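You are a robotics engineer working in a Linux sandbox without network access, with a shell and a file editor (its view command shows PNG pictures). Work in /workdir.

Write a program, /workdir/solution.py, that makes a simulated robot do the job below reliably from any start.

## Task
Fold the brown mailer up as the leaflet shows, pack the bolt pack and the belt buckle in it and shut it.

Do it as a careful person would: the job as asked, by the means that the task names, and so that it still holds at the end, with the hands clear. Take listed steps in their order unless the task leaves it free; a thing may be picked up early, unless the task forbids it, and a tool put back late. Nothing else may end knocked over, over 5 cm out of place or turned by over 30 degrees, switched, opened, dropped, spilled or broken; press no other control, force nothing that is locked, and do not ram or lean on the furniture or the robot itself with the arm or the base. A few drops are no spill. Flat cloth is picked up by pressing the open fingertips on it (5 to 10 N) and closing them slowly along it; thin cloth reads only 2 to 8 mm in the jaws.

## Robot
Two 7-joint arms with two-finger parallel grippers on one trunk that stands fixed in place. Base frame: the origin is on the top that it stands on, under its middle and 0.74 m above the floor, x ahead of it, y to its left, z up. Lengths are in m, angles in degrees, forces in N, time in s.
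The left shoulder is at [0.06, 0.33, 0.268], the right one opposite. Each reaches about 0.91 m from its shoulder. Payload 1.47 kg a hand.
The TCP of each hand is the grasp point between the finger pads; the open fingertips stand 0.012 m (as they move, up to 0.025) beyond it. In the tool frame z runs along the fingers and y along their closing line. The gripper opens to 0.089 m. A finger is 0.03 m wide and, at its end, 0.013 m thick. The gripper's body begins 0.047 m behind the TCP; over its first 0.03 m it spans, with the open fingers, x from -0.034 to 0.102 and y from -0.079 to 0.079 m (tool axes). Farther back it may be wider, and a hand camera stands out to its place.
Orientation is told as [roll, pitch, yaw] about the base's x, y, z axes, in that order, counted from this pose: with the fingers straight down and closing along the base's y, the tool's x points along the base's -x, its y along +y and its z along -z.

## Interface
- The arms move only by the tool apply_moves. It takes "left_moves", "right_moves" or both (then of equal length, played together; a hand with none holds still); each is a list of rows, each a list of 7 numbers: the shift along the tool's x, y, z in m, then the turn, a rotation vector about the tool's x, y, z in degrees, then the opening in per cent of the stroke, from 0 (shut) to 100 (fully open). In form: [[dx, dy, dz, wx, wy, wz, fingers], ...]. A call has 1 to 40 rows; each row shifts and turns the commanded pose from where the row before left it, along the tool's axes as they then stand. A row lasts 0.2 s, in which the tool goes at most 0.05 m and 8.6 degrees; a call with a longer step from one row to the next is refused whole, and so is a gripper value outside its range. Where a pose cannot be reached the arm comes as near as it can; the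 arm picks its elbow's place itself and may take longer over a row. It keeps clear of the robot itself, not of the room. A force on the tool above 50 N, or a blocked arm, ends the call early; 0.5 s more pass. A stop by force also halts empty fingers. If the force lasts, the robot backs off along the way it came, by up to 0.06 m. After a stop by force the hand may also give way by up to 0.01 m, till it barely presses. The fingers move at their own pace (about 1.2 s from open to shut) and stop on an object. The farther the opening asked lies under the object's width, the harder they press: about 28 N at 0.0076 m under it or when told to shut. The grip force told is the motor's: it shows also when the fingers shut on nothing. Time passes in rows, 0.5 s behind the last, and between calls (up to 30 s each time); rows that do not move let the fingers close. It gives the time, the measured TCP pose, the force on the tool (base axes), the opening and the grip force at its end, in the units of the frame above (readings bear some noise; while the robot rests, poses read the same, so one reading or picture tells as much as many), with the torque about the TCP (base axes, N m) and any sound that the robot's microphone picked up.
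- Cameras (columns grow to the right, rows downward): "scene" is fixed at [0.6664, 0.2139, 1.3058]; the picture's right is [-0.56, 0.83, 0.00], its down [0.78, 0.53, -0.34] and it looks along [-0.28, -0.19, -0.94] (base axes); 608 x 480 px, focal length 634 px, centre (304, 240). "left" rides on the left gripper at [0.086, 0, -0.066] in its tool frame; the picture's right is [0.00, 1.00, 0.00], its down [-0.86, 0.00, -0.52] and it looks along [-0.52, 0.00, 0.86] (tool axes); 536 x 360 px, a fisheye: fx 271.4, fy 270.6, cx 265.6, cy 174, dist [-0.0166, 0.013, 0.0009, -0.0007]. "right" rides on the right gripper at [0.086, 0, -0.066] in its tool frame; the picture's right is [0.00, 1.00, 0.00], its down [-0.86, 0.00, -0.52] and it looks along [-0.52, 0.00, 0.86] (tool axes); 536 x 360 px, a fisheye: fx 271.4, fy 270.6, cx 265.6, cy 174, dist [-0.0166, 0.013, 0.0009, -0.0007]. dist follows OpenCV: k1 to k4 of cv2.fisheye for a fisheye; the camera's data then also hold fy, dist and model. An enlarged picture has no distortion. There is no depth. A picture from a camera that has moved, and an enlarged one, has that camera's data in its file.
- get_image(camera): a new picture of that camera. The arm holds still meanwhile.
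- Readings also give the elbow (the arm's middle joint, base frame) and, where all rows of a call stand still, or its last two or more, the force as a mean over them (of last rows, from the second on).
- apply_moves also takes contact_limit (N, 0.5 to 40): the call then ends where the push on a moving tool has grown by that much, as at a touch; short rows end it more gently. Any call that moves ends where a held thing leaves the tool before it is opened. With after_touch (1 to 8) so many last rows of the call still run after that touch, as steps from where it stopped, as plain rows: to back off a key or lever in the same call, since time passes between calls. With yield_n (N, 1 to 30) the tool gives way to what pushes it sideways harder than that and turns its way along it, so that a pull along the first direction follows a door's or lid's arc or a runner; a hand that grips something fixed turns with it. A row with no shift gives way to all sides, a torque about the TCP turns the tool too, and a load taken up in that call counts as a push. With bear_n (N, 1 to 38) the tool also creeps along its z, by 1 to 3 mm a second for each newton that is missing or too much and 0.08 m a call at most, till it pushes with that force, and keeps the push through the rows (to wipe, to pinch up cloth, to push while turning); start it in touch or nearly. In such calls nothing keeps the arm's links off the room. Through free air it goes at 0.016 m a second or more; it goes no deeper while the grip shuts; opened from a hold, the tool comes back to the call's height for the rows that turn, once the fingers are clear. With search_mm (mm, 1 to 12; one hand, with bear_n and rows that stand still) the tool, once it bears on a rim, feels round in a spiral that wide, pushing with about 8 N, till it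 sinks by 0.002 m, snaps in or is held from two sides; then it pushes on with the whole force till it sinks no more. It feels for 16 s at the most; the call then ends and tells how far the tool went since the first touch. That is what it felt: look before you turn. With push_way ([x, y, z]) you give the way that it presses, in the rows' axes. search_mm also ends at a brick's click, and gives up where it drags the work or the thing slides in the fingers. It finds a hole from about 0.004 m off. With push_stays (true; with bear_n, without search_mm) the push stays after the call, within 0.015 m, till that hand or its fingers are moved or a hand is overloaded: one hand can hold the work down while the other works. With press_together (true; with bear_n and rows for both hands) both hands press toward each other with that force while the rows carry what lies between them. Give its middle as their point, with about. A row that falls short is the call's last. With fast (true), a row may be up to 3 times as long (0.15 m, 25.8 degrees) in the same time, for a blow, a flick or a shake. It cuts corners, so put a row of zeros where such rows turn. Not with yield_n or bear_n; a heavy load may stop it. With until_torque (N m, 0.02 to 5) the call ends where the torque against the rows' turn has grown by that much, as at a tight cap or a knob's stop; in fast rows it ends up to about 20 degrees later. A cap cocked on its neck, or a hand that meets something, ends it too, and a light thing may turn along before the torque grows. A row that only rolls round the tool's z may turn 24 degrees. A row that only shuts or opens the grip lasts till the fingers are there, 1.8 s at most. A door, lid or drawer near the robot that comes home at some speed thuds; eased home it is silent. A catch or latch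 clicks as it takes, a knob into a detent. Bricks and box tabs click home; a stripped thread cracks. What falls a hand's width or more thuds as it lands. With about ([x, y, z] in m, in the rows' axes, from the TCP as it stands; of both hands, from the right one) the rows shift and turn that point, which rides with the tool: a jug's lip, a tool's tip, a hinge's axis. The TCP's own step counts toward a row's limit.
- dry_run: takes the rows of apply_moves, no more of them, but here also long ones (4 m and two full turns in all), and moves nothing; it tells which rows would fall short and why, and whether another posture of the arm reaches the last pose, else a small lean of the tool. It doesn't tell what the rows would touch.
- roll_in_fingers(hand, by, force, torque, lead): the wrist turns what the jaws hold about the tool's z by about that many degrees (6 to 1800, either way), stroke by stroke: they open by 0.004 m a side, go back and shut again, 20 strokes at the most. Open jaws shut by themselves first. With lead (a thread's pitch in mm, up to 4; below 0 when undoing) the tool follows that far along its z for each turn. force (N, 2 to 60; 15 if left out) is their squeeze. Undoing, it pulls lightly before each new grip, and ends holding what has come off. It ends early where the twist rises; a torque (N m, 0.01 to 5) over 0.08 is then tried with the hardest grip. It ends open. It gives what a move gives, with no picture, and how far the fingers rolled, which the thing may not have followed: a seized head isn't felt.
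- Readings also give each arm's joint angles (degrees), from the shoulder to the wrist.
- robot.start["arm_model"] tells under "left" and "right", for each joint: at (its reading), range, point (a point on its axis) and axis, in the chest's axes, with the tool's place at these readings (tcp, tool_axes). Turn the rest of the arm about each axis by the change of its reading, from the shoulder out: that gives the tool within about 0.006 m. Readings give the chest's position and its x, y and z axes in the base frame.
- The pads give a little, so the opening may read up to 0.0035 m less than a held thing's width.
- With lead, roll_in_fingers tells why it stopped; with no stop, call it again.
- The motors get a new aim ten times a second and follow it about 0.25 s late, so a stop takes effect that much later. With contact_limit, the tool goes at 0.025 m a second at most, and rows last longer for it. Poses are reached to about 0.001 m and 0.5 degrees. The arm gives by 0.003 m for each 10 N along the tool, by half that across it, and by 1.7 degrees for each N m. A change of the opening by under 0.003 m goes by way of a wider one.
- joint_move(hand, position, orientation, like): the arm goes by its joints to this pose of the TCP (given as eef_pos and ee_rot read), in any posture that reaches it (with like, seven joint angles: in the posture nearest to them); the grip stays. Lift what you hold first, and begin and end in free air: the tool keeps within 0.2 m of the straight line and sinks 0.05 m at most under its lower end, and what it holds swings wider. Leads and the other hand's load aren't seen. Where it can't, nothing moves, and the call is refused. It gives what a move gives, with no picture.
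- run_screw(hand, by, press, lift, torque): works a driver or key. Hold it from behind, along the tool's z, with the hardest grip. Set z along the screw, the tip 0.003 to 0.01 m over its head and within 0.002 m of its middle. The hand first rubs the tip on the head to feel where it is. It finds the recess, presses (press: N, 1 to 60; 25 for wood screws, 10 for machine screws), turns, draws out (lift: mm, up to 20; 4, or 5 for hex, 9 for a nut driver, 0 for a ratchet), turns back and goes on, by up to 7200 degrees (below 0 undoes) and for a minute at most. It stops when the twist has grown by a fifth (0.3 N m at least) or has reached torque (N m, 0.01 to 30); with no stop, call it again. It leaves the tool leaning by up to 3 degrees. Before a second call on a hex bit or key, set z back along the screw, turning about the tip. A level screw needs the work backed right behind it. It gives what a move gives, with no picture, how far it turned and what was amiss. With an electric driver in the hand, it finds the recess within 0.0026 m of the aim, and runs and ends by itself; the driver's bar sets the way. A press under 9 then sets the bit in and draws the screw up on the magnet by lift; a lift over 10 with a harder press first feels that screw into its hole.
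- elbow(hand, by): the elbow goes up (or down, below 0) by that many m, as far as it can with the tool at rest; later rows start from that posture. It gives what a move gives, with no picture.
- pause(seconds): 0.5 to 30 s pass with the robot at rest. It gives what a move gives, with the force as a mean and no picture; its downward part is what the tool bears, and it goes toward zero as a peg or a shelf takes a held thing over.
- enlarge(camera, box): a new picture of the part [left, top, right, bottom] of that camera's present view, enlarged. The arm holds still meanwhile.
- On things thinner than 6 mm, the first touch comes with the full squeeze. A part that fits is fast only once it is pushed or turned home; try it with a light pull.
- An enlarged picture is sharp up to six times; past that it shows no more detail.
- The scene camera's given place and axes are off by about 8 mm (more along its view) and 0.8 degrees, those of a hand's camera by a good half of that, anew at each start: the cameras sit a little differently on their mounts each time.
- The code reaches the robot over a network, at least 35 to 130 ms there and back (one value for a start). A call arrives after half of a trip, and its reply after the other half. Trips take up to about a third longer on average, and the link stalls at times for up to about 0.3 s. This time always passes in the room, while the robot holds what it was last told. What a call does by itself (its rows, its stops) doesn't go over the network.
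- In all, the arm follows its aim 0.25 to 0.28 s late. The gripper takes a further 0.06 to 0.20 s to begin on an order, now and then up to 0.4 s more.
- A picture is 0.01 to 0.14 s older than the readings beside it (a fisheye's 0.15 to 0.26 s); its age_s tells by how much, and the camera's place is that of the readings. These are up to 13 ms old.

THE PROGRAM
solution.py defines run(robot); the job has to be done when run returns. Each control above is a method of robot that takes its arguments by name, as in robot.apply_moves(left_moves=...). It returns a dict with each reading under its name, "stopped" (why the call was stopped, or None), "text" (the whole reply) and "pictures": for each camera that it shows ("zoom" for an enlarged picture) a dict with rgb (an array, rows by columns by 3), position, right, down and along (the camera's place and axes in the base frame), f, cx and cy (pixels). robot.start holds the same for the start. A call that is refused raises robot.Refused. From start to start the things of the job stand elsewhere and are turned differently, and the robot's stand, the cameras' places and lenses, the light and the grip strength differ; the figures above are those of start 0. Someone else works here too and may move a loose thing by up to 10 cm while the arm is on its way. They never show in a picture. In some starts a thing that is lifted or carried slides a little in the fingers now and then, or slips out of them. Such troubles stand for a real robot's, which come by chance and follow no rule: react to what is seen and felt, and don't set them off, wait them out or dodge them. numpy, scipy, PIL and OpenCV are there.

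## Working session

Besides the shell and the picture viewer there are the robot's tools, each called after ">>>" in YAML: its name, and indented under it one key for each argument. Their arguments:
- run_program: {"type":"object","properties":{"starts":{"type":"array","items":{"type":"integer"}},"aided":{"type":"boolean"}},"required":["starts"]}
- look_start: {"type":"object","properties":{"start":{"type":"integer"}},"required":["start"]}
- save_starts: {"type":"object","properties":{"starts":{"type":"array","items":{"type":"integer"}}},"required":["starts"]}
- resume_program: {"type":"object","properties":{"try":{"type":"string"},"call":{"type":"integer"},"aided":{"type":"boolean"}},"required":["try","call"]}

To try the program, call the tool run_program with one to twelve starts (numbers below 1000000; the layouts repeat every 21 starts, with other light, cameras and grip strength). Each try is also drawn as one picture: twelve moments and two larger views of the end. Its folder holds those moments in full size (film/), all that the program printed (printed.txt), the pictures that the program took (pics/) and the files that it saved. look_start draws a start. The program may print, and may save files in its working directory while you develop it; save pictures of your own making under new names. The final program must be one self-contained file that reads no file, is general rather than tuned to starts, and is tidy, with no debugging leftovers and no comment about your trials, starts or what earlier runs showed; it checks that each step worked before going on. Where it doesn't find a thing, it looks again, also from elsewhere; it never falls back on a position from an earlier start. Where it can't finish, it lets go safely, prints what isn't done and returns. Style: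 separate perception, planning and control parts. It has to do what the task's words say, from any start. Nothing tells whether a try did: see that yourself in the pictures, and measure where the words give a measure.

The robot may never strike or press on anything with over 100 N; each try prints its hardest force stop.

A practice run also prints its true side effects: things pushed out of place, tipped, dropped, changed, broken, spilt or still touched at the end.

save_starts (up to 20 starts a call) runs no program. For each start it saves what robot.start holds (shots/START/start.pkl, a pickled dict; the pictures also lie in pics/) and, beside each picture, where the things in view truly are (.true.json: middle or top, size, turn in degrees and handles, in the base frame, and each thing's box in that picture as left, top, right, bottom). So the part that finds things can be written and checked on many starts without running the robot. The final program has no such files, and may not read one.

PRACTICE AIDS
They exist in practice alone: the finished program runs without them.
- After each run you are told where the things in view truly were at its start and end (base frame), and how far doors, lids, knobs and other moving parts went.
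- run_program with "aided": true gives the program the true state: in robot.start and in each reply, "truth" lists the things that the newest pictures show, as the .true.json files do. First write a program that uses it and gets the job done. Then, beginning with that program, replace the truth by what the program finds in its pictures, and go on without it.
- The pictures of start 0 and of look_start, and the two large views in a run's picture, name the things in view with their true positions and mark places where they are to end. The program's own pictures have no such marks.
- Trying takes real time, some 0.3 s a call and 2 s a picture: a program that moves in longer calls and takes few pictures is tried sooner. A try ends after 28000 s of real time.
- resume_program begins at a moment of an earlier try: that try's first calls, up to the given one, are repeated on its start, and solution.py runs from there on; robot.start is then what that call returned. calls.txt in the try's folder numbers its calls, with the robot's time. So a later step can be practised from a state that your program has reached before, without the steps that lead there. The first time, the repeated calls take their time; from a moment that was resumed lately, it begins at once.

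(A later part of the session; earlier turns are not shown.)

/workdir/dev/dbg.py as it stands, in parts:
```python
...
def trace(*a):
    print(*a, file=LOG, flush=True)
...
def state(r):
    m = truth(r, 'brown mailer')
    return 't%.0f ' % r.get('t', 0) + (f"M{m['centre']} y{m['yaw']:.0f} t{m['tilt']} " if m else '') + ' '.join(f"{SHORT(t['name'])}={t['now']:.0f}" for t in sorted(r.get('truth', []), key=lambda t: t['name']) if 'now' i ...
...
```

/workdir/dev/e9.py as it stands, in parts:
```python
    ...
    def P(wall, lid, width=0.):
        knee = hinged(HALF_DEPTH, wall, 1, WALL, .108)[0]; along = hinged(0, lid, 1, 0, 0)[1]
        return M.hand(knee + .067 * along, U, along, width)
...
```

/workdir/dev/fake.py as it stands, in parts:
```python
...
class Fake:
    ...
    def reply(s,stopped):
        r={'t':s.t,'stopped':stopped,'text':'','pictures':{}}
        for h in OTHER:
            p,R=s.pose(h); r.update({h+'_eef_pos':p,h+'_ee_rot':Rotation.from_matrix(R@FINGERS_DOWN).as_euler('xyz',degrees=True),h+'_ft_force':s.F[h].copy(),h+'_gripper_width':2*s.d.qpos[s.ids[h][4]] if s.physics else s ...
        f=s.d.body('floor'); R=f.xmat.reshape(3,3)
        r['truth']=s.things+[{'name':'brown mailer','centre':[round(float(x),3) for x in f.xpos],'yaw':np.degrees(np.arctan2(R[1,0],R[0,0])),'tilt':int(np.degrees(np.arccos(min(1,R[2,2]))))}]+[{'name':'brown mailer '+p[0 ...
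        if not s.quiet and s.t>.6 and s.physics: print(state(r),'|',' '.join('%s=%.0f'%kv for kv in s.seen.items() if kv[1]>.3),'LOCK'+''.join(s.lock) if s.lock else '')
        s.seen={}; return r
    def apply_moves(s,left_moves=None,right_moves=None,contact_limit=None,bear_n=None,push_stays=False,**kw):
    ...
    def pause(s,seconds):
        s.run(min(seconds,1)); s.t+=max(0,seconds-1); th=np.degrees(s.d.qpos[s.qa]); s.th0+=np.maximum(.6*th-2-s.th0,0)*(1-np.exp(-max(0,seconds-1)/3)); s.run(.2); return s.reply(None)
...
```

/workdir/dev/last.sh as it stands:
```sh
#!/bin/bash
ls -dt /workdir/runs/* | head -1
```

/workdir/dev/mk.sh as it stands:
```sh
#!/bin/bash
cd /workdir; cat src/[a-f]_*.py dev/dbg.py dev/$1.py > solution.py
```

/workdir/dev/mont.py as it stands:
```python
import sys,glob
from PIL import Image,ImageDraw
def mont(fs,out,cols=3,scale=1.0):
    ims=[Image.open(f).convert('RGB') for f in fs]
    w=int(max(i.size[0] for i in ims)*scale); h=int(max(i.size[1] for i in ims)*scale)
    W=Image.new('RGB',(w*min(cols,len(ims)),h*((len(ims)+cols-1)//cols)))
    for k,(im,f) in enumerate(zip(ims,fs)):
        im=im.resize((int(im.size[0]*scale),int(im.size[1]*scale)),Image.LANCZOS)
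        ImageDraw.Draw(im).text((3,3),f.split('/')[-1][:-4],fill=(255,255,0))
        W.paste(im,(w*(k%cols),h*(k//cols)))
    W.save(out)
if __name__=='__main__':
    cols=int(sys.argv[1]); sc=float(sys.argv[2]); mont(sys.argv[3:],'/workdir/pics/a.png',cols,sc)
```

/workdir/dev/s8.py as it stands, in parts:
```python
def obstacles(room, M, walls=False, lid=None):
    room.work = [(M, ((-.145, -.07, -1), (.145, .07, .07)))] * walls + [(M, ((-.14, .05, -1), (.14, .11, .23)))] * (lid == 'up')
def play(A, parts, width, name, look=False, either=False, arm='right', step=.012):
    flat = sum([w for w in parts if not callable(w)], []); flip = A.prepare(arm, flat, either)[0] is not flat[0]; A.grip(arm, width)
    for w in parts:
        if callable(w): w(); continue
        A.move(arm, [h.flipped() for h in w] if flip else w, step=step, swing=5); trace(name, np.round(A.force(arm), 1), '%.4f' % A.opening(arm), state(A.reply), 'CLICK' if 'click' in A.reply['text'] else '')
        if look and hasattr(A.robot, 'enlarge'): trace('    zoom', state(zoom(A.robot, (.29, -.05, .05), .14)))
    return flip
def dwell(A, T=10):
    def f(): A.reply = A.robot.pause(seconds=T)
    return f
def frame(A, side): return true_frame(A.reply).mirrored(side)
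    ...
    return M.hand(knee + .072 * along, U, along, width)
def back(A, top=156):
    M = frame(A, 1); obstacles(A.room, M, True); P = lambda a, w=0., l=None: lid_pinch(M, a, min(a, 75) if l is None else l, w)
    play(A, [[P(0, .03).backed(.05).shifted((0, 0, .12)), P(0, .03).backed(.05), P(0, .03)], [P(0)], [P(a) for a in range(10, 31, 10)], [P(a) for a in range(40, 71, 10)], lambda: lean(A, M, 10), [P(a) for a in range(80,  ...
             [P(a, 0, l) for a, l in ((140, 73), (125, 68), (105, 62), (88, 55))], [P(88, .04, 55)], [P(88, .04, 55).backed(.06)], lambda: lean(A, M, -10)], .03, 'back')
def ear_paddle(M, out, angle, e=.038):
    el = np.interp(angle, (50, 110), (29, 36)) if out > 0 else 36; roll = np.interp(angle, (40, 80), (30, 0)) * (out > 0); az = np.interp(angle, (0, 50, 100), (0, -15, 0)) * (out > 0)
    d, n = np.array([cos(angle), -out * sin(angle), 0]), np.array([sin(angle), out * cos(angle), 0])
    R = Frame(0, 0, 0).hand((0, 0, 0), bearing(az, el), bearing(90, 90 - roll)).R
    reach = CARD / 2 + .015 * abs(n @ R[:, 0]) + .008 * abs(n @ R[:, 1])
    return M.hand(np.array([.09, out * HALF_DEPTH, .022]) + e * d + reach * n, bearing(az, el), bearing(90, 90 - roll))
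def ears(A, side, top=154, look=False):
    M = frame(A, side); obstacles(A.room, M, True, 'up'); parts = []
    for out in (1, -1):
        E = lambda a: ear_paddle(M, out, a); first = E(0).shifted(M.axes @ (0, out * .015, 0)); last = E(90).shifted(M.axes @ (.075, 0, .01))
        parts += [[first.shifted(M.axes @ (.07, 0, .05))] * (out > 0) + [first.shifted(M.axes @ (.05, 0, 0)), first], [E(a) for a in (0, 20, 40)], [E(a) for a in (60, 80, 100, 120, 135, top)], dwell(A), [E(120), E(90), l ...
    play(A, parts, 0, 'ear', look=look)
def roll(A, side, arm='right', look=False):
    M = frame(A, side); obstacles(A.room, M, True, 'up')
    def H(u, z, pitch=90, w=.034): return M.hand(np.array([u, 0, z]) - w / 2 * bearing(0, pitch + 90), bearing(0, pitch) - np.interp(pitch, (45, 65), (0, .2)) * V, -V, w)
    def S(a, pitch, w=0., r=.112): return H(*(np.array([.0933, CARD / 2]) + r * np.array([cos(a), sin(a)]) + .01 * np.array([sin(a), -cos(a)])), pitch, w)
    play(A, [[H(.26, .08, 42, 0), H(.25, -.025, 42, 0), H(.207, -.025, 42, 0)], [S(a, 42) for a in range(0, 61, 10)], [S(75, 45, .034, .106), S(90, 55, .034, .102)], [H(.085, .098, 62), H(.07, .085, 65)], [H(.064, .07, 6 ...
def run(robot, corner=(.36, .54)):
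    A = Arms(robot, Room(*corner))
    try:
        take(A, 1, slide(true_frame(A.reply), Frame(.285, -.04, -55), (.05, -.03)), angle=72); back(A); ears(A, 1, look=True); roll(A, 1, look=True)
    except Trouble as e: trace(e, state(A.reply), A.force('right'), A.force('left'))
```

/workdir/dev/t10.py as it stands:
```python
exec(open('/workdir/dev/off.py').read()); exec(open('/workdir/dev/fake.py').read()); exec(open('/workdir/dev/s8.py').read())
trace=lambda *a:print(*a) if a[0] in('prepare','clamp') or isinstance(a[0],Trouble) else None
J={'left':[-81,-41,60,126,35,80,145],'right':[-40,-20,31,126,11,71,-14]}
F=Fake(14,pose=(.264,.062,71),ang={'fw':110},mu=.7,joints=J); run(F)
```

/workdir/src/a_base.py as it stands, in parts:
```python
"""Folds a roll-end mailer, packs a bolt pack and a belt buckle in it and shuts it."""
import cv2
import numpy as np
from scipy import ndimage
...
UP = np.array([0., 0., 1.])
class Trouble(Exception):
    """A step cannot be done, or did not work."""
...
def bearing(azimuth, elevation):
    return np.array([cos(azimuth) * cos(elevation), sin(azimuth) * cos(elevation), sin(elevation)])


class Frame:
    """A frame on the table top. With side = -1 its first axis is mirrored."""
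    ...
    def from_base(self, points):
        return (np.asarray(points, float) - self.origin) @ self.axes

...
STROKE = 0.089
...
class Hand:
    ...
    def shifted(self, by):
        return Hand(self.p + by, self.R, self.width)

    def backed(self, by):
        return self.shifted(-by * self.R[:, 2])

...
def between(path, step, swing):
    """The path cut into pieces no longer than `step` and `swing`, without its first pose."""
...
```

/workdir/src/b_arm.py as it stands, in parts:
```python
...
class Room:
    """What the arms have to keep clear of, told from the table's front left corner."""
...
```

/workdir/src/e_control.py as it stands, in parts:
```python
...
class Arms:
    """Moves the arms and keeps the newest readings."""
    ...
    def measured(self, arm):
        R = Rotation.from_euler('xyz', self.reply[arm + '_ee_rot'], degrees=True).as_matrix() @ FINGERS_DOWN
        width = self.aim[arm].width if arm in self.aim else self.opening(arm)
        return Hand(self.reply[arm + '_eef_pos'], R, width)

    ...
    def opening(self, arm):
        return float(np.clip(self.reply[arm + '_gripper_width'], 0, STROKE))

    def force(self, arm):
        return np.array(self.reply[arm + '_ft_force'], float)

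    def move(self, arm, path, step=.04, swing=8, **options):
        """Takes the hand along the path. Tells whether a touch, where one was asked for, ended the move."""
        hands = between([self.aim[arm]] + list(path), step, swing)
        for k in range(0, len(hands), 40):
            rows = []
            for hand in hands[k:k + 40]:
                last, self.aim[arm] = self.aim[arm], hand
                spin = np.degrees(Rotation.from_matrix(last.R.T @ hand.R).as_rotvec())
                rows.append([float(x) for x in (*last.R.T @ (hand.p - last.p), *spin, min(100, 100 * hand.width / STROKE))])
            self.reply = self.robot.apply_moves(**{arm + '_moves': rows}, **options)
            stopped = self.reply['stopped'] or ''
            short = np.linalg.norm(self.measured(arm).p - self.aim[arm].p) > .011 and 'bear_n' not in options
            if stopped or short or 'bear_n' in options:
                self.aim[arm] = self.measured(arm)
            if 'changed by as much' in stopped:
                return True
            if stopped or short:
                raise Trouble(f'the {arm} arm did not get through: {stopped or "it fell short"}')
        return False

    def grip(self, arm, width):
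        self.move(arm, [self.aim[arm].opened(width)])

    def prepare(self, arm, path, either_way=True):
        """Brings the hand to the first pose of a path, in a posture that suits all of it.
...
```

>>> resume_program:
  try: "019_start14"
  call: 37
  aided: true

```text
start 14: the program ran to its end; ended at 91 s after 18 calls; force stops 0; side effects: kit box front is still touched; kit box right dust is still touched; picture: runs/030_start14/film.png
truly, at the start (base frame, m): brown mailer middle [0.216, 0.062, 0.002], turned 71.0 degrees; bolt pack middle [0.129, -0.211, 0.009], turned -74.0 degrees; brown mailer inside top [0.213, 0.063, 0.003], turned 71.0 degrees; belt buckle middle [0.263, 0.376, 0.011], turned 87.0 degrees; brown mailer front wall middle [0.299, 0.033, 0.002], turned to 0.0 degrees (shut 90.0, open 0.0); brown mailer left front ear middle [0.261, -0.075, 0.002], turned to -0.0 degrees (shut 90.0, open 0.0); brown mailer right front ear middle [0.336, 0.142, 0.002], turned to -0.0 degrees (shut 90.0, open 0.0); brown mailer left outer wall middle [0.175, -0.056, 0.002], turned to -0.0 degrees (shut 90.0, open 0.0); brown mailer left wall top middle [0.164, -0.089, 0.002], turned to 0.0 degrees (shut 90.0, open 0.0); brown mailer left inner wall middle [0.153, -0.122, 0.002], turned to 0.0 degrees (shut 90.0, open 0.0); brown mailer right outer wall middle [0.257, 0.18, 0.002], turned to -0.0 degrees (shut 90.0, open 0.0); brown mailer right inner wall middle [0.28, 0.245, 0.002], turned to 0.0 degrees (shut 90.0, open 0.0); brown mailer right wall top middle [0.269, 0.213, 0.002], turned to 0.0 degrees (shut 90.0, open 0.0); brown mailer back wall middle [0.133, 0.091, 0.002], turned to -0.0 degrees (shut 90.0, open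 0.0); brown mailer left back ear middle [0.097, -0.018, 0.002], turned to 0.0 degrees (shut 90.0, open 0.0); brown mailer right back ear middle [0.172, 0.199, 0.002], turned to 0.0 degrees (shut 90.0, open 0.0)
truly, at the end (base frame, m): brown mailer middle [0.281, -0.041, 0.002], turned -56.0 degrees; bolt pack middle [0.129, -0.211, 0.009], turned -74.0 degrees; belt buckle middle [0.263, 0.376, 0.011], turned 87.0 degrees; brown mailer right lid wing middle [0.356, -0.117, 0.092], turned to -2.1 degrees (shut 90.0, open 0.0); brown mailer left front ear middle [0.165, 0.019, 0.031], turned to 0.0 degrees (shut 90.0, open 0.0); brown mailer front wall middle [0.229, -0.076, 0.032], turned to 80.3 degrees (shut 90.0, open 0.0); brown mailer right back ear middle [0.374, -0.116, 0.024], turned to -12.2 degrees (shut 90.0, open 0.0); brown mailer left lid wing middle [0.238, 0.057, 0.092], turned to 0.1 degrees (shut 90.0, open 0.0); brown mailer left outer wall middle [0.21, 0.062, 0.002], turned to -0.0 degrees (shut 90.0, open 0.0); brown mailer right outer wall middle [0.351, -0.145, 0.002], turned to 0.0 degrees (shut 90.0, open 0.0); brown mailer lid middle [0.297, -0.03, 0.092], turned to -68.4 degrees (shut 90.0, open 0.0); brown mailer right wall top middle [0.37, -0.174, 0.002], turned to -0.0 degrees (shut 90.0, open 0.0); brown mailer back wall middle [0.306, -0.024, 0.02], turned to 143.9 degrees (shut 90.0, open 0.0); brown mailer right front ear middle [0.294, -0.171, 0.031], turned to 0.1 degrees (shut 90.0, open 0.0); brown mailer left back ear middle [0.246, 0.073, 0.024], turned to -12.2 degrees (shut 90.0, open 0.0); brown mailer right inner wall middle [0.389, -0.202, 0.002], turned to -0.0 degrees (shut 90.0, open 0.0)
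truly, parts that move: brown mailer front wall turns from 90 (shut) to 0 (open) degrees: 0 at the start, 0 to 130.7 on the way, 80.3 at the end; brown mailer left front ear turns from 90 (shut) to 0 (open) degrees: -0 at the start, -0 to -0 on the way, 0 at the end; brown mailer right front ear turns from 90 (shut) to 0 (open) degrees: -0 at the start, -0 to 0.1 on the way, 0.1 at the end; brown mailer left outer wall turns from 90 (shut) to 0 (open) degrees: -0 at the start, -0 to 1 on the way, -0 at the end; brown mailer left wall top turns from 90 (shut) to 0 (open) degrees: 0 at the start, 0 to 0 on the way, -0 at the end; brown mailer left inner wall turns from 90 (shut) to 0 (open) degrees: 0 at the start, 0 to 0 on the way, -0 at the end; brown mailer right outer wall turns from 90 (shut) to 0 (open) degrees: -0 at the start, -0 to 0.7 on the way, 0 at the end; brown mailer right inner wall turns from 90 (shut) to 0 (open) degrees: 0 at the start, 0 to 0 on the way, -0 at the end
```

```bash
cd /workdir; d=$(dev/last.sh); cut -c1-170 $d/log.txt | grep -v '    zoom'; ls $d/pics | grep zoom.png | tr '\n' ' '
```

```text
prepare left [ 12.  48.  63.  95. -39.  94. -28.] 0.040 1
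take [ 0.6 -0.6  0.5] 0.0396 t61 M[0.264, 0.058, 0.002] y70 t0 fw=66 
take [-0.7 -0.1  2.6] 0.0025 t63 M[0.262, 0.057, 0.002] y70 t0 fw=72 
take [ 1.7 -1.2  5.4] 0.0025 t70 M[0.284, -0.041, 0.002] y-55 t0 fw=90 
prepare right [-24.  71.  43.  74.  35.  95. -36.] 0.040 1
back [0.1 0.9 0. ] 0.0299 t78 M[0.283, -0.04, 0.002] y-55 t0 fw=90 
back [ 0.5 -1.3  3. ] 0.0027 t80 M[0.283, -0.04, 0.002] y-55 t0 fw=90 
back [4.  1.  1.3] 0.0032 t81 M[0.281, -0.042, 0.008] y-56 t6 bw=11 fw=97 low=1 l=13 
back [ 3.4 -0.7  1.5] 0.0032 t84 M[0.279, -0.042, 0.003] y-56 t1 bw=61 fw=92 l=8 
back [4.5 2.2 8.8] 0.0032 t87 M[0.28, -0.042, 0.002] y-56 t0 bw=91 fw=80 l=-13 
back [ 2.9 -1.4 10.8] 0.0032 t88 M[0.28, -0.042, 0.002] y-56 t0 bw=112 fw=80 l=-36 rlw=-2 
back [ 1.3 -3.3 11.3] 0.0028 t88 M[0.28, -0.042, 0.002] y-56 t0 bw=124 fw=80 l=-48 rlw=-2 
back [ 0.8 -3.6 10.6] 0.0034 t89 M[0.281, -0.041, 0.002] y-56 t0 bw=136 fw=80 l=-61 rlw=-2 
back [ 3.8 -4.2 21.3] 0.0034 t90 M[0.281, -0.041, 0.002] y-56 t0 bw=140 fw=80 lbe=-5 l=-65 rbe=-5 rlw=-2 
the right arm did not get through: it fell short t91 M[0.281, -0.041, 0.002] y-56 t0 bw=144 fw=80 lbe=-12 l=-68 rbe=-12 rlw=-2 [ 6.  -1.7 28.3] [-4.9  1.8  7.6]ls: cannot access '/workdir/runs/030_start14/pics': No such file or directory
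```

```bash
cd /workdir; sed -i 's/> .011 and/> .018 and/' src/e_control.py; sed -i 's/def back(A, top=156)/def back(A, top=154)/' dev/s8.py; dev/mk.sh s8
```

```text
(no output)
```

>>> resume_program:
  try: "019_start14"
  call: 37
  aided: true

```text
start 14: the program ran to its end; ended at 178 s after 64 calls; force stops 0; side effects: kit box front is still touched; kit box right side is still touched; kit box right inner is still touched; picture: runs/031_start14/film.png
truly, at the start (base frame, m): brown mailer middle [0.216, 0.062, 0.002], turned 71.0 degrees; bolt pack middle [0.129, -0.211, 0.009], turned -74.0 degrees; brown mailer inside top [0.213, 0.063, 0.003], turned 71.0 degrees; belt buckle middle [0.263, 0.376, 0.011], turned 87.0 degrees; brown mailer front wall middle [0.299, 0.033, 0.002], turned to 0.0 degrees (shut 90.0, open 0.0); brown mailer left front ear middle [0.261, -0.075, 0.002], turned to -0.0 degrees (shut 90.0, open 0.0); brown mailer right front ear middle [0.336, 0.142, 0.002], turned to -0.0 degrees (shut 90.0, open 0.0); brown mailer left outer wall middle [0.175, -0.056, 0.002], turned to -0.0 degrees (shut 90.0, open 0.0); brown mailer left wall top middle [0.164, -0.089, 0.002], turned to 0.0 degrees (shut 90.0, open 0.0); brown mailer left inner wall middle [0.153, -0.122, 0.002], turned to 0.0 degrees (shut 90.0, open 0.0); brown mailer right outer wall middle [0.257, 0.18, 0.002], turned to -0.0 degrees (shut 90.0, open 0.0); brown mailer right inner wall middle [0.28, 0.245, 0.002], turned to 0.0 degrees (shut 90.0, open 0.0); brown mailer right wall top middle [0.269, 0.213, 0.002], turned to 0.0 degrees (shut 90.0, open 0.0); brown mailer back wall middle [0.133, 0.091, 0.002], turned to -0.0 degrees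 (shut 90.0, open 0.0); brown mailer left back ear middle [0.097, -0.018, 0.002], turned to 0.0 degrees (shut 90.0, open 0.0); brown mailer right back ear middle [0.172, 0.199, 0.002], turned to 0.0 degrees (shut 90.0, open 0.0)
truly, at the end (base frame, m): brown mailer middle [0.284, -0.039, 0.002], turned -55.0 degrees; bolt pack middle [0.129, -0.211, 0.009], turned -74.0 degrees; brown mailer inside top [0.288, -0.037, 0.003], turned -55.0 degrees; belt buckle middle [0.263, 0.376, 0.011], turned 87.0 degrees; brown mailer right wall top middle [0.337, -0.115, 0.067], turned to 37.9 degrees (shut 90.0, open 0.0); brown mailer right inner wall middle [0.326, -0.098, 0.045], turned to 106.6 degrees (shut 90.0, open 0.0); brown mailer right outer wall middle [0.338, -0.116, 0.033], turned to 89.1 degrees (shut 90.0, open 0.0); brown mailer right front ear middle [0.309, -0.13, 0.032], turned to 92.9 degrees (shut 90.0, open 0.0); brown mailer right back ear middle [0.37, -0.09, 0.038], turned to 89.2 degrees (shut 90.0, open 0.0); brown mailer left front ear middle [0.172, 0.022, 0.032], turned to 0.0 degrees (shut 90.0, open 0.0); brown mailer front wall middle [0.238, -0.072, 0.033], turned to 90.0 degrees (shut 90.0, open 0.0); brown mailer left outer wall middle [0.213, 0.063, 0.002], turned to 0.2 degrees (shut 90.0, open 0.0); brown mailer back wall middle [0.338, -0.002, 0.032], turned to 73.3 degrees (shut 90.0, open 0.0); brown mailer left wall top middle [0.193, 0.092, 0.002], turned to -0.0 degrees (shut 90.0, open 0.0); brown mailer right lid wing middle [0.443, -0.057, 0.093], turned to 0.4 degrees (shut 90.0, open 0.0); brown mailer left back ear middle [0.277, 0.095, 0.029], turned to -12.5 degrees (shut 90.0, open 0.0)
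truly, parts that move: brown mailer front wall turns from 90 (shut) to 0 (open) degrees: 0 at the start, 0 to 130.7 on the way, 90 at the end; brown mailer left front ear turns from 90 (shut) to 0 (open) degrees: -0 at the start, -0 to -0 on the way, 0 at the end; brown mailer right front ear turns from 90 (shut) to 0 (open) degrees: -0 at the start, -0 to 156 on the way, 92.9 at the end; brown mailer left outer wall turns from 90 (shut) to 0 (open) degrees: -0 at the start, -0 to 1 on the way, 0.2 at the end; brown mailer left wall top turns from 90 (shut) to 0 (open) degrees: 0 at the start, 0 to 0 on the way, -0 at the end; brown mailer left inner wall turns from 90 (shut) to 0 (open) degrees: 0 at the start, 0 to 0 on the way, -0 at the end; brown mailer right outer wall turns from 90 (shut) to 0 (open) degrees: -0 at the start, -0 to 90.5 on the way, 89.1 at the end; brown mailer right inner wall turns from 90 (shut) to 0 (open) degrees: 0 at the start, 0 to 106.6 on the way, 106.6 at the end
```

```bash
cd /workdir; d=$(dev/last.sh); cut -c1-170 $d/log.txt | grep -v '    zoom' | tail -n +14; ls $d/pics | grep zoom.png | tr '\n' ' '
```

```text
back [ 3.3 -2.  19. ] 0.0027 t90 M[0.281, -0.042, 0.002] y-56 t0 bw=140 fw=80 lbe=-4 l=-64 rbe=-4 rlw=-2 
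back [ 5.8 -3.7 24.6] 0.0036 t90 M[0.281, -0.042, 0.002] y-56 t0 bw=143 fw=80 lbe=-10 l=-68 rbe=-10 rlw=-2 
back [0.  1.4 0.5] 0.0027 t104 M[0.284, -0.04, 0.002] y-55 t0 bw=88 fw=80 lbe=-13 l=-33 rbe=-13 
back [-1.  -1.4 -0.8] 0.0400 t105 M[0.284, -0.04, 0.002] y-55 t0 bw=82 fw=80 lbe=-13 l=-35 rbe=-13 
back [-0.5 -0.4  0.4] 0.0400 t107 M[0.284, -0.04, 0.002] y-55 t0 bw=81 fw=80 lbe=-13 rbe=-13 
prepare right [-44.  50.  51. 107.  15.  73. -94.] 0.028 1
ear [-0.4 -0.4 -0.2] 0.0000 t115 M[0.284, -0.039, 0.002] y-55 t0 bw=79 fw=90 lbe=-13 rbe=-9 
ear [1.3 0.1 0.1] 0.0000 t117 M[0.284, -0.04, 0.002] y-56 t0 bw=80 fw=90 lbe=-13 rbe=42 
ear [-0.3  0.2  0.8] 0.0000 t120 M[0.284, -0.039, 0.002] y-55 t0 bw=76 fw=90 l=-37 rbe=146 
ear [ 0.3  0.3 -0.1] 0.0000 t134 M[0.284, -0.04, 0.002] y-55 t0 bw=67 fw=90 lbe=-12 rbe=83 
ear [ 0.3 -0.2 -0.3] 0.0000 t138 M[0.284, -0.04, 0.002] y-55 t0 bw=67 fw=90 lbe=-12 rbe=83 
ear [-1.1 -1.3 -0.5] 0.0000 t139 M[0.286, -0.038, 0.002] y-54 t0 bw=68 fw=90 lbe=-12 rbe=83 rfe=36 
ear [-0.5 -0.9 -0.2] 0.0000 t142 M[0.284, -0.04, 0.002] y-55 t0 bw=68 fw=90 lbe=-12 rbe=83 rfe=155 
ear [ 0.5 -0.4 -0.1] 0.0000 t156 M[0.285, -0.04, 0.002] y-55 t0 bw=71 fw=90 lbe=-12 rbe=83 rfe=93 
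prepare right [-47.  28.  41. 119.  18.  74. 130.] 0.025 2
roll [-0.3 -0.1  0.2] 0.0000 t166 M[0.284, -0.039, 0.002] y-55 t0 bw=73 fw=90 lbe=-12 rbe=83 rfe=93 riw=1 row=3 rwt=2 
roll [ 0.5 -0.5  0.1] 0.0000 t170 M[0.284, -0.04, 0.002] y-55 t0 bw=73 fw=90 lbe=-12 rbe=83 rfe=93 riw=6 row=54 rwt=7 
roll [ 0.7 -0.6  0.3] 0.0340 t172 M[0.284, -0.04, 0.002] y-55 t0 bw=73 fw=90 lbe=-12 rbe=88 rfe=93 riw=5 row=85 rwt=6 
roll [ 1.2 -0.5  2. ] 0.0340 t173 M[0.284, -0.039, 0.002] y-55 t0 bw=73 fw=90 lbe=-12 rbe=94 rfe=93 riw=14 row=90 rwt=41 
roll [2.9 0.5 3.9] 0.0340 t174 M[0.284, -0.039, 0.002] y-55 t0 bw=73 fw=90 lbe=-12 rbe=100 rfe=93 riw=20 row=90 rwt=64 
roll [ 1.5 -0.3  5.9] 0.0345 t175 M[0.284, -0.039, 0.002] y-55 t0 bw=73 fw=90 lbe=-12 rbe=97 rfe=95 riw=62 row=90 rwt=53 
roll [-0.8  0.4  7.4] 0.0348 t176 M[0.284, -0.039, 0.002] y-55 t0 bw=73 fw=90 lbe=-12 rbe=94 rfe=93 riw=89 row=90 rwt=46 
roll [-2.2  3.2 12.6] 0.0353 t177 M[0.284, -0.04, 0.002] y-55 t0 bw=73 fw=90 lbe=-12 rbe=89 rfe=93 riw=102 row=89 rwt=40 
the right arm did not get through: stopped in row 1 (right hand): the held thing left the tool; the commanded pose is now the measured one t178 M[0.284, -0.039, 0.002] y-
083_zoom.png 085_zoom.png 087_zoom.png 091_zoom.png 093_zoom.png 096_zoom.png 098_zoom.png 102_zoom.png 108_zoom.png 110_zoom.png 113_zoom.png 115_zoom.png 117_zoom.png 119_zoom.png 121_zoom.png 123_zoom.png 
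```

```bash
cd /workdir
python - <<'E'
s=open('dev/s8.py').read()
s=s.replace("((140, 73), (125, 68), (105, 62), (88, 55))], [P(88, .04, 55)], [P(88, .04, 55).backed(.06)]","((140, 75), (125, 80), (105, 90), (92, 100), (88, 106))], [P(88, 0, 80)], [P(88, .04, 80)], [P(88, .04, 80).backed(.06)]")
a=s.index('def ears'); b=s.index('def roll')
s=s[:a]+'''def ears(A, side, look=False):
    M = frame(A, side); obstacles(A.room, M, True, 'up'); parts = []
    for out, top in ((-1, 153), (1, 160)):
        E = lambda a: ear_paddle(M, out, a); first = E(0).shifted(M.axes @ (0, out * .022, 0)); last = E(90).shifted(M.axes @ (.075, 0, .01))
        parts += [[first.shifted(M.axes @ (.07, 0, .05))] * (out < 0) + [first.shifted(M.axes @ (.05, 0, 0)), first], [E(a) for a in (0, 20, 40)], [E(a) for a in (60, 80, 100, 120, 135, top)], dwell(A), [E(120), E(90), last]]
    N = lambda u, v: M.hand((u, v, .125), bearing(0, 25), UP)
    parts += [[N(.18, .02), N(.18, .13), N(.105, .13)], [N(.105, .058)], [N(.105, .11), N(.2, .11)]]
    play(A, parts, 0, 'ear', look=look)
'''+s[b:]
s=s.replace("back(A); ears(A, 1, look=True)","back(A); ears(A, 1)")
open('dev/s8.py','w').write(s)
s=open('src/e_control.py').read()
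a=s.index("        hands = between([self"); b=s.index("    def grip")
s=s[:a]+'''        hands = between([self.aim[arm]] + list(path), step, swing)
        while hands:
            rows, batch, hands = [], hands[:40], hands[40:]
            for hand in batch:
                last, self.aim[arm] = self.aim[arm], hand
                spin = np.degrees(Rotation.from_matrix(last.R.T @ hand.R).as_rotvec())
                rows.append([float(x) for x in (*last.R.T @ (hand.p - last.p), *spin, min(100, 100 * hand.width / STROKE))])
            self.reply = self.robot.apply_moves(**{arm + '_moves': rows}, **options)
            stopped = self.reply['stopped'] or ''
            short = np.linalg.norm(self.measured(arm).p - self.aim[arm].p) > .018 and 'bear_n' not in options
            if stopped or short or 'bear_n' in options:
                self.aim[arm] = self.measured(arm)
            if 'changed by as much' in stopped:
                return True
            if 'left the tool' in stopped and sliding:
                row = re.search(r'row (\\d+)', stopped)
                hands = between([self.aim[arm]] + batch[int(row[1]) - 1 if row else -1:] + hands, step, swing)
            elif stopped or short:
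                raise Trouble(f'the {arm} arm did not get through: {stopped or "it fell short"}')
        return False

'''+s[b:]
s=s.replace("swing=8, **options","swing=8, sliding=True, **options")
open('src/e_control.py','w').write(s)
s=open('src/a_base.py').read()
s=s.replace("import cv2\n","import re\n\nimport cv2\n")
open('src/a_base.py','w').write(s)
E
python dev/t10.py 2>&1 | cut -c1-220 | sed 's/l.pad[+-]1:fw=[0-9]* //g; s/r.pad[+-]1:rlw=[0-9]* //g' | awk 'NR>17' | head -26; dev/mk.sh s8
```

```text
t32 M[0.282, -0.043, 0.002] y-57 t0 bw=134 fw=80 lbe=-4 l=-58 rbe=-4 rlw=-2 | l.f-1:fw=4 
t43 M[0.282, -0.043, 0.002] y-57 t0 bw=134 fw=80 lbe=-4 l=-58 rbe=-4 rlw=-2 | 
t45 M[0.285, -0.04, 0.008] y-55 t5 bw=86 fw=86 l=13 | r.f+1:rlw=4 r.f-1:rlw=5 l.f+1:fw=17 l.f-1:fw=6 
t47 M[0.284, -0.042, 0.008] y-56 t5 bw=76 fw=85 | r.f+1:rlw=3 l.f+1:fw=17 
t48 M[0.285, -0.04, 0.003] y-55 t0 bw=76 fw=80 l=6 | 
t49 M[0.285, -0.04, 0.003] y-55 t0 bw=76 fw=80 l=6 | 
t51 M[0.285, -0.04, 0.003] y-55 t0 bw=76 fw=90 l=6 | 
prepare right [ -83.   33.   70.  139.    8.   68. -136.] 0.024 1
t53 M[0.285, -0.04, 0.003] y-55 t0 bw=76 fw=90 l=6 | 
t55 M[0.285, -0.04, 0.003] y-55 t0 bw=76 fw=90 l=6 | l.f-1:fw=4 
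t57 M[0.285, -0.039, 0.003] y-55 t0 bw=76 fw=90 l=6 rfe=33 | r.f+1:rfe=2 
t60 M[0.284, -0.04, 0.002] y-55 t0 bw=76 fw=90 l=6 rfe=148 | r.f+1:rfe=3 r.f-1:rfe=3 r.pad-1:rfe=0 r.pad+1:rfe=0 
t70 M[0.284, -0.04, 0.002] y-55 t0 bw=76 fw=90 l=6 rfe=148 | r.f-1:rfe=1 
t73 M[0.285, -0.04, 0.003] y-55 t0 bw=76 fw=90 l=6 rfe=86 | r.f-1:rfe=2 
t76 M[0.285, -0.04, 0.003] y-55 t0 bw=76 fw=90 l=6 rfe=86 | l.f+1:fw=7 l.f-1:fw=4 
t78 M[0.284, -0.04, 0.002] y-55 t0 bw=86 fw=90 l=6 rbe=36 rfe=86 | r.f-1:rbe=2 
t81 M[0.285, -0.038, 0.004] y-54 t1 bw=78 fw=90 low=1 l=7 rbe=145 rfe=86 rlw=117 | r.f-1:rbe=23 r.cam:rlw=15 r.pad+1:rbe=8 l.f-1:fw=6 r.f+1:rbe=4 r.pad-1:rbe=1 
t91 M[0.285, -0.039, 0.004] y-54 t1 bw=74 fw=90 low=1 l=7 rbe=145 rfe=86 rlw=114 | r.cam:rlw=2 r.f+1:rbe=2 
t94 M[0.285, -0.04, 0.004] y-55 t1 bw=76 fw=90 low=1 l=6 rbe=85 rfe=86 rlw=66 | r.cam:rlw=3 r.f+1:rbe=2 
t100 M[0.285, -0.04, 0.003] y-55 t1 bw=77 fw=90 low=1 l=6 rbe=84 rfe=86 rlw=66 | l.f-1:fw=4 
t102 M[0.285, -0.04, 0.003] y-55 t1 bw=76 fw=90 low=1 l=6 rbe=84 rfe=86 rlw=66 | 
t105 M[0.285, -0.04, 0.003] y-55 t0 bw=76 fw=90 low=1 l=6 rbe=84 rfe=86 rlw=66 | l.f+1:fw=8 
prepare right [-47.  28.  41. 119.  18.  74. 130.] 0.025 1
t110 M[0.285, -0.04, 0.003] y-55 t0 bw=76 fw=90 low=1 l=6 rbe=84 rfe=86 rlw=66 | 
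t114 M[0.282, -0.037, 0.002] y-55 t0 bw=76 fw=90 l=6 rbe=84 rfe=86 riw=1 rlw=66 row=1 rwt=1 | l.f+1:fw=8 r.f+1:riw=12 
t117 M[0.284, -0.04, 0.003] y-55 t0 bw=76 fw=90 l=6 rbe=84 rfe=87 riw=3 rlw=66 row=54 rwt=5 | r.f+1:riw=12 
```

```bash
cd /workdir; python - <<'E'
s=open('dev/s8.py').read()
s=s.replace("((140, 75), (125, 80), (105, 90), (92, 100), (88, 106))], [P(88, 0, 80)], [P(88, .04, 80)], [P(88, .04, 80).backed(.06)]","((140, 73), (125, 68), (105, 62), (88, 55))], [P(88, .04, 55)], [P(88, .04, 55).backed(.06)]")
a=s.index('    N = lambda u, v'); b=s.index("    play(A, parts, 0, 'ear'")
s=s[:a]+'''    N = lambda u, v, z: M.hand((u, v, z), bearing(0, 22), UP)
    parts += [[N(.175, .02, .05), N(.175, .15, .05), N(.112, .15, .055)], [N(.112, .125, .08), N(.112, .098, .097)], [N(.112, .125, .075), N(.19, .125, .075)]]
'''+s[b:]
open('dev/s8.py','w').write(s)
E
python dev/t10.py 2>&1 | cut -c1-220 | sed 's/l.pad[+-]1:fw=[0-9]* //g; s/r.pad[+-]1:rlw=[0-9]* //g' | awk 'NR>34' | head -8; dev/mk.sh s8
```

```text
t93 M[0.285, -0.04, 0.002] y-55 t0 bw=75 fw=90 l=-6 rbe=84 rfe=86 rlw=13 | r.f+1:rbe=2 r.f-1:rbe=0 l.f-1:fw=5 
t97 M[0.285, -0.04, 0.002] y-55 t0 bw=75 fw=90 l=-5 rbe=84 rfe=86 rlw=13 | l.f+1:fw=8 l.f-1:fw=3 
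t99 M[0.285, -0.04, 0.002] y-55 t0 bw=76 fw=90 l=-5 rbe=84 rfe=86 rlw=13 | 
t102 M[0.285, -0.04, 0.002] y-55 t0 bw=75 fw=90 l=-5 rbe=84 rfe=86 rlw=13 | 
prepare right [-47.  28.  41. 119.  18.  74. 130.] 0.025 1
t107 M[0.285, -0.04, 0.002] y-55 t0 bw=75 fw=90 l=-5 rbe=84 rfe=86 rlw=13 | 
t111 M[0.282, -0.036, 0.002] y-55 t0 bw=75 fw=90 l=-5 rbe=84 rfe=86 rlw=13 row=1 | l.f-1:fw=3 r.f+1:riw=15 
t114 M[0.284, -0.039, 0.002] y-55 t0 bw=75 fw=90 l=-5 rbe=84 rfe=87 riw=4 rlw=13 row=51 rwt=11 | r.f+1:riw=16 
```

>>> resume_program:
  try: "019_start14"
  call: 37
  aided: true

```text
start 14: the program ran to its end; ended at 196 s after 71 calls; force stops 0; side effects: kit box front is still touched; picture: runs/032_start14/film.png
truly, at the start (base frame, m): brown mailer middle [0.216, 0.062, 0.002], turned 71.0 degrees; bolt pack middle [0.129, -0.211, 0.009], turned -74.0 degrees; brown mailer inside top [0.213, 0.063, 0.003], turned 71.0 degrees; belt buckle middle [0.263, 0.376, 0.011], turned 87.0 degrees; brown mailer front wall middle [0.299, 0.033, 0.002], turned to 0.0 degrees (shut 90.0, open 0.0); brown mailer left front ear middle [0.261, -0.075, 0.002], turned to -0.0 degrees (shut 90.0, open 0.0); brown mailer right front ear middle [0.336, 0.142, 0.002], turned to -0.0 degrees (shut 90.0, open 0.0); brown mailer left outer wall middle [0.175, -0.056, 0.002], turned to -0.0 degrees (shut 90.0, open 0.0); brown mailer left wall top middle [0.164, -0.089, 0.002], turned to 0.0 degrees (shut 90.0, open 0.0); brown mailer left inner wall middle [0.153, -0.122, 0.002], turned to 0.0 degrees (shut 90.0, open 0.0); brown mailer right outer wall middle [0.257, 0.18, 0.002], turned to -0.0 degrees (shut 90.0, open 0.0); brown mailer right inner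 wall middle [0.28, 0.245, 0.002], turned to 0.0 degrees (shut 90.0, open 0.0); brown mailer right wall top middle [0.269, 0.213, 0.002], turned to 0.0 degrees (shut 90.0, open 0.0); brown mailer back wall middle [0.133, 0.091, 0.002], turned to -0.0 degrees (shut 90.0, open 0.0); brown mailer left back ear middle [0.097, -0.018, 0.002], turned to 0.0 degrees (shut 90.0, open 0.0); brown mailer right back ear middle [0.172, 0.199, 0.002], turned to 0.0 degrees (shut 90.0, open 0.0)
truly, at the end (base frame, m): brown mailer middle [0.284, -0.039, 0.002], turned -55.0 degrees; bolt pack middle [0.129, -0.211, 0.009], turned -74.0 degrees; brown mailer inside top [0.287, -0.037, 0.003], turned -55.0 degrees; belt buckle middle [0.263, 0.376, 0.011], turned 87.0 degrees; brown mailer front wall middle [0.238, -0.072, 0.033], turned to 89.8 degrees (shut 90.0, open 0.0); brown mailer right inner wall middle [0.345, -0.125, 0.072], turned to 61.4 degrees (shut 90.0, open 0.0); brown mailer right wall top middle [0.361, -0.148, 0.054], turned to 39.4 degrees (shut 90.0, open 0.0); brown mailer left outer wall middle [0.212, 0.063, 0.002], turned to 0.4 degrees (shut 90.0, open 0.0); brown mailer right front ear middle [0.31, -0.131, 0.032], turned to 89.5 degrees (shut 90.0, open 0.0); brown mailer right back ear middle [0.366, -0.093, 0.035], turned to 87.4 degrees (shut 90.0, open 0.0); brown mailer right outer wall middle [0.349, -0.132, 0.026], turned to 51.0 degrees (shut 90.0, open 0.0); brown mailer right lid wing middle [0.432, -0.064, 0.102], turned to 1.4 degrees (shut 90.0, open 0.0); brown mailer left wall top middle [0.192, 0.092, 0.002], turned to 0.0 degrees (shut 90.0, open 0.0); brown mailer back wall middle [0.335, -0.004, 0.033], turned to 80.8 degrees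 (shut 90.0, open 0.0); brown mailer left back ear middle [0.273, 0.093, 0.03], turned to -13.1 degrees (shut 90.0, open 0.0); brown mailer lid middle [0.372, 0.022, 0.101], turned to -37.8 degrees (shut 90.0, open 0.0)
truly, parts that move: brown mailer front wall turns from 90 (shut) to 0 (open) degrees: 0 at the start, 0 to 130.7 on the way, 89.8 at the end; brown mailer left front ear turns from 90 (shut) to 0 (open) degrees: -0 at the start, -0 to -0 on the way, 0 at the end; brown mailer right front ear turns from 90 (shut) to 0 (open) degrees: -0 at the start, -0 to 154.9 on the way, 89.5 at the end; brown mailer left outer wall turns from 90 (shut) to 0 (open) degrees: -0 at the start, -0 to 0.9 on the way, 0.4 at the end; brown mailer left wall top turns from 90 (shut) to 0 (open) degrees: 0 at the start, 0 to 0 on the way, 0 at the end; brown mailer left inner wall turns from 90 (shut) to 0 (open) degrees: 0 at the start, 0 to 0 on the way, -0 at the end; brown mailer right outer wall turns from 90 (shut) to 0 (open) degrees: -0 at the start, -0 to 90.5 on the way, 51 at the end; brown mailer right inner wall turns from 90 (shut) to 0 (open) degrees: 0 at the start, 0 to 110.6 on the way, 61.4 at the end
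```

```bash
cd /workdir; d=$(dev/last.sh); cut -c1-170 $d/log.txt | grep -v '    zoom' | tail -n +19; ls $d/pics | grep zoom.png | tr '\n' ' '
```

```text
prepare right [ -82.   31.   68.  139.   10.   69. -138.] 0.024 1
ear [ 0.1 -0.2 -0.5] 0.0002 t116 M[0.284, -0.039, 0.002] y-55 t0 bw=79 fw=90 lbe=-13 rbe=-13 
ear [-0.5 -0.7 -1. ] 0.0002 t117 M[0.285, -0.037, 0.002] y-54 t0 bw=78 fw=90 lbe=-13 rbe=-13 rfe=37 
ear [ 1.1 -0.8  0.4] 0.0002 t120 M[0.284, -0.039, 0.002] y-55 t0 bw=78 fw=90 lbe=-13 rbe=-13 rfe=155 
ear [-0.8  0.1 -0.2] 0.0002 t134 M[0.284, -0.039, 0.002] y-55 t0 bw=76 fw=90 lbe=-13 rbe=-13 rfe=92 
ear [ 0.3 -0.4  0.4] 0.0002 t137 M[0.284, -0.039, 0.002] y-55 t0 bw=76 fw=90 lbe=-13 rbe=-13 rfe=92 
ear [ 0.9  0.2 -0.1] 0.0002 t139 M[0.283, -0.039, 0.002] y-55 t0 bw=79 fw=90 lbe=-13 rbe=43 rfe=92 
ear [ 0.4 -1.   0.9] 0.0002 t142 M[0.284, -0.039, 0.002] y-55 t0 bw=72 fw=90 l=-38 rbe=149 rfe=95 
ear [1.2 0.1 0. ] 0.0002 t156 M[0.284, -0.039, 0.002] y-55 t0 bw=72 fw=90 lbe=-13 rbe=88 rfe=92 
ear [-0.3 -0.1  0.4] 0.0002 t161 M[0.284, -0.039, 0.002] y-55 t0 bw=72 fw=90 lbe=-13 l=-38 rbe=88 rfe=92 
ear [-0.4  0.3 -1.2] 0.0002 t162 M[0.284, -0.04, 0.002] y-55 t0 bw=92 fw=90 lbe=-13 l=-34 rbe=88 rfe=92 rlw=4 
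ear [-0.3 -0.5  0. ] 0.0002 t165 M[0.284, -0.039, 0.002] y-55 t0 bw=82 fw=90 lbe=-13 rbe=88 rfe=92 rlw=1 
prepare right [-47.  28.  41. 119.  18.  73. 130.] 0.025 1
roll [-1.  -0.2  0.2] 0.0002 t175 M[0.284, -0.039, 0.002] y-55 t0 bw=82 fw=90 lbe=-13 rbe=88 rfe=92 riw=1 row=4 rwt=1 
roll [ 0.8 -2.1 -0.5] 0.0002 t178 M[0.284, -0.039, 0.002] y-55 t0 bw=81 fw=90 lbe=-13 rbe=88 rfe=92 riw=6 rlw=1 row=55 rwt=7 
roll [-0.7 -0.7  0.8] 0.0341 t180 M[0.284, -0.039, 0.002] y-55 t0 bw=81 fw=90 lbe=-13 rbe=88 rfe=92 riw=5 rlw=1 row=85 rwt=5 
roll [ 2.1 -1.5  2.2] 0.0336 t182 M[0.284, -0.039, 0.002] y-55 t0 bw=81 fw=90 lbe=-13 rbe=91 rfe=92 riw=14 rlw=1 row=90 rwt=44 
roll [ 1.8 -1.3  5.2] 0.0339 t183 M[0.284, -0.039, 0.002] y-55 t0 bw=81 fw=90 lbe=-13 rbe=90 rfe=92 riw=23 rlw=1 row=90 rwt=64 
roll [ 0.5 -0.5  4. ] 0.0345 t184 M[0.284, -0.039, 0.002] y-55 t0 bw=82 fw=90 lbe=-13 rbe=90 rfe=92 riw=47 rlw=1 row=90 rwt=66 
roll [-0.4  1.3  2.8] 0.0345 t185 M[0.284, -0.039, 0.002] y-55 t0 bw=82 fw=90 lbe=-13 rbe=90 rfe=92 riw=65 rlw=1 row=90 rwt=69 
roll [-0.1  0.9  1.7] 0.0345 t186 M[0.284, -0.04, 0.002] y-55 t0 bw=82 fw=90 lbe=-13 rbe=90 rfe=92 riw=77 rlw=1 row=90 rwt=71 
roll [ 0.1 -0.6 -0.4] 0.0239 t187 M[0.284, -0.039, 0.002] y-55 t0 bw=82 fw=90 lbe=-13 rbe=90 rfe=92 riw=91 rlw=1 row=90 rwt=70 
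roll [ 0.  -0.6  0.7] 0.0186 t189 M[0.284, -0.039, 0.002] y-55 t0 bw=82 fw=90 lbe=-13 rbe=89 rfe=90 riw=99 rlw=1 row=89 rwt=70 
roll [-0.7  0.1  0.1] 0.0132 t190 M[0.284, -0.039, 0.002] y-55 t0 bw=82 fw=90 lbe=-13 rbe=90 rfe=90 riw=105 rlw=1 row=90 rwt=70 
roll [-1.1  0.8  3.3] 0.0093 t192 M[0.284, -0.039, 0.002] y-55 t0 bw=82 fw=90 lbe=-13 rbe=90 rfe=90 riw=111 rlw=1 row=90 rwt=70 
roll [-5.2 -4.5 17.7] 0.0093 t192 M[0.285, -0.039, 0.002] y-55 t0 bw=82 fw=90 lbe=-13 rbe=90 rfe=90 riw=111 rlw=1 row=90 rwt=69 
roll [-1.9  1.1 -0.5] 0.0305 t194 M[0.284, -0.04, 0.002] y-55 t0 bw=82 fw=90 lbe=-13 rbe=89 rfe=90 riw=102 rlw=1 row=89 rwt=64 
roll [-0.3 -0.6  0.5] 0.0305 t196 M[0.284, -0.039, 0.002] y-55 t0 bw=81 fw=90 lbe=-13 rbe=87 rfe=90 riw=61 rlw=1 row=51 rwt=39 
104_zoom.png 106_zoom.png 108_zoom.png 110_zoom.png 112_zoom.png 114_zoom.png 117_zoom.png 119_zoom.png 121_zoom.png 123_zoom.png 125_zoom.png 127_zoom.png 129_zoom.png 131_zoom.png 134_zoom.png 
```

```bash
cd /workdir; d=runs/032_start14; python dev/mont.py 2 1 $d/pics/114_zoom.png $d/pics/129_zoom.png; tail -42 $d/calls.txt | tr '\n' ';' | sed 's/apply_moves/am/g'
```

```text
67 133.5 s am;68 137.1 s am;69 138.8 s am;70 142.4 s am;71 153.0 s pause;72 156.0 s am;73 160.6 s am;74 162.4 s am;75 164.9 s am;76 170.8 s joint_move;77 171.5 s am;78 174.9 s am;79 175.0 s get_image;80 175.1 s enlarge;81 178.5 s am;82 178.6 s enlarge;83 180.2 s am;84 180.2 s enlarge;85 181.7 s am;86 181.7 s enlarge;87 182.7 s am;88 182.8 s enlarge;89 183.6 s am;90 183.7 s enlarge;91 184.7 s am;92 184.7 s enlarge;93 186.0 s am;94 186.1 s enlarge;95 187.4 s am;96 187.5 s enlarge;97 188.8 s am;98 188.8 s enlarge;99 190.2 s am;100 190.3 s enlarge;101 191.6 s am;102 191.7 s enlarge;103 192.5 s am;104 192.6 s enlarge;105 193.9 s am;106 194.0 s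 enlarge;107 196.2 s am;108 196.3 s enlarge;
```

View /workdir/pics/a.png

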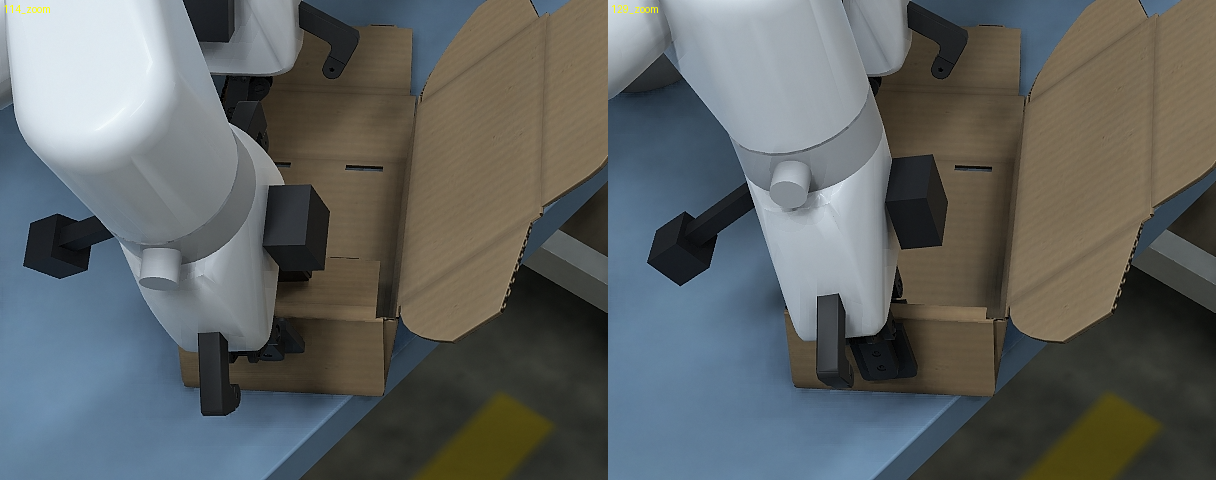

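```bash
cd /workdir; cp dev/s8.py dev/e9.py; cat >> dev/e9.py <<'E'
def run(robot, corner=(.36, .54)):
    A = Arms(robot, Room(*corner)); A.aim['left'].width = 0; A.aim['right'].width = .013; A.move('right', [A.aim['right']]); trace(state(A.reply))
    M = Frame(.284, -.039, -55)
    def H(z, w, u=.09): return M.hand((u, 0, z), UP - .2 * V, -V, w)
    def go(*L):
        A.move('right', list(L), step=.004, swing=5); trace('%.4f' % M.from_base(L[-1].p)[2], np.round(A.force('right'), 1), A.opening('right'), A.reply['right_grasp_force'], state(A.reply), [l for l in A.reply['text'].split('\n') if 'click' in l or 'sound' in l])
    try:
        go(H(.04, .013)); go(H(.04, .007))
        for z in (.036, .032, .028, .024, .02, .014): go(H(z, .007))
        go(H(.014, .014)); go(H(.04, .014)); go(H(.04, .003))
        for z in (.036, .032, .028, .024): go(H(z, .003))
        A.reply = robot.pause(seconds=10); trace(state(A.reply))
    except Trouble as e: trace(e, state(A.reply))
E
dev/mk.sh e9
```

```text
(no output)
```

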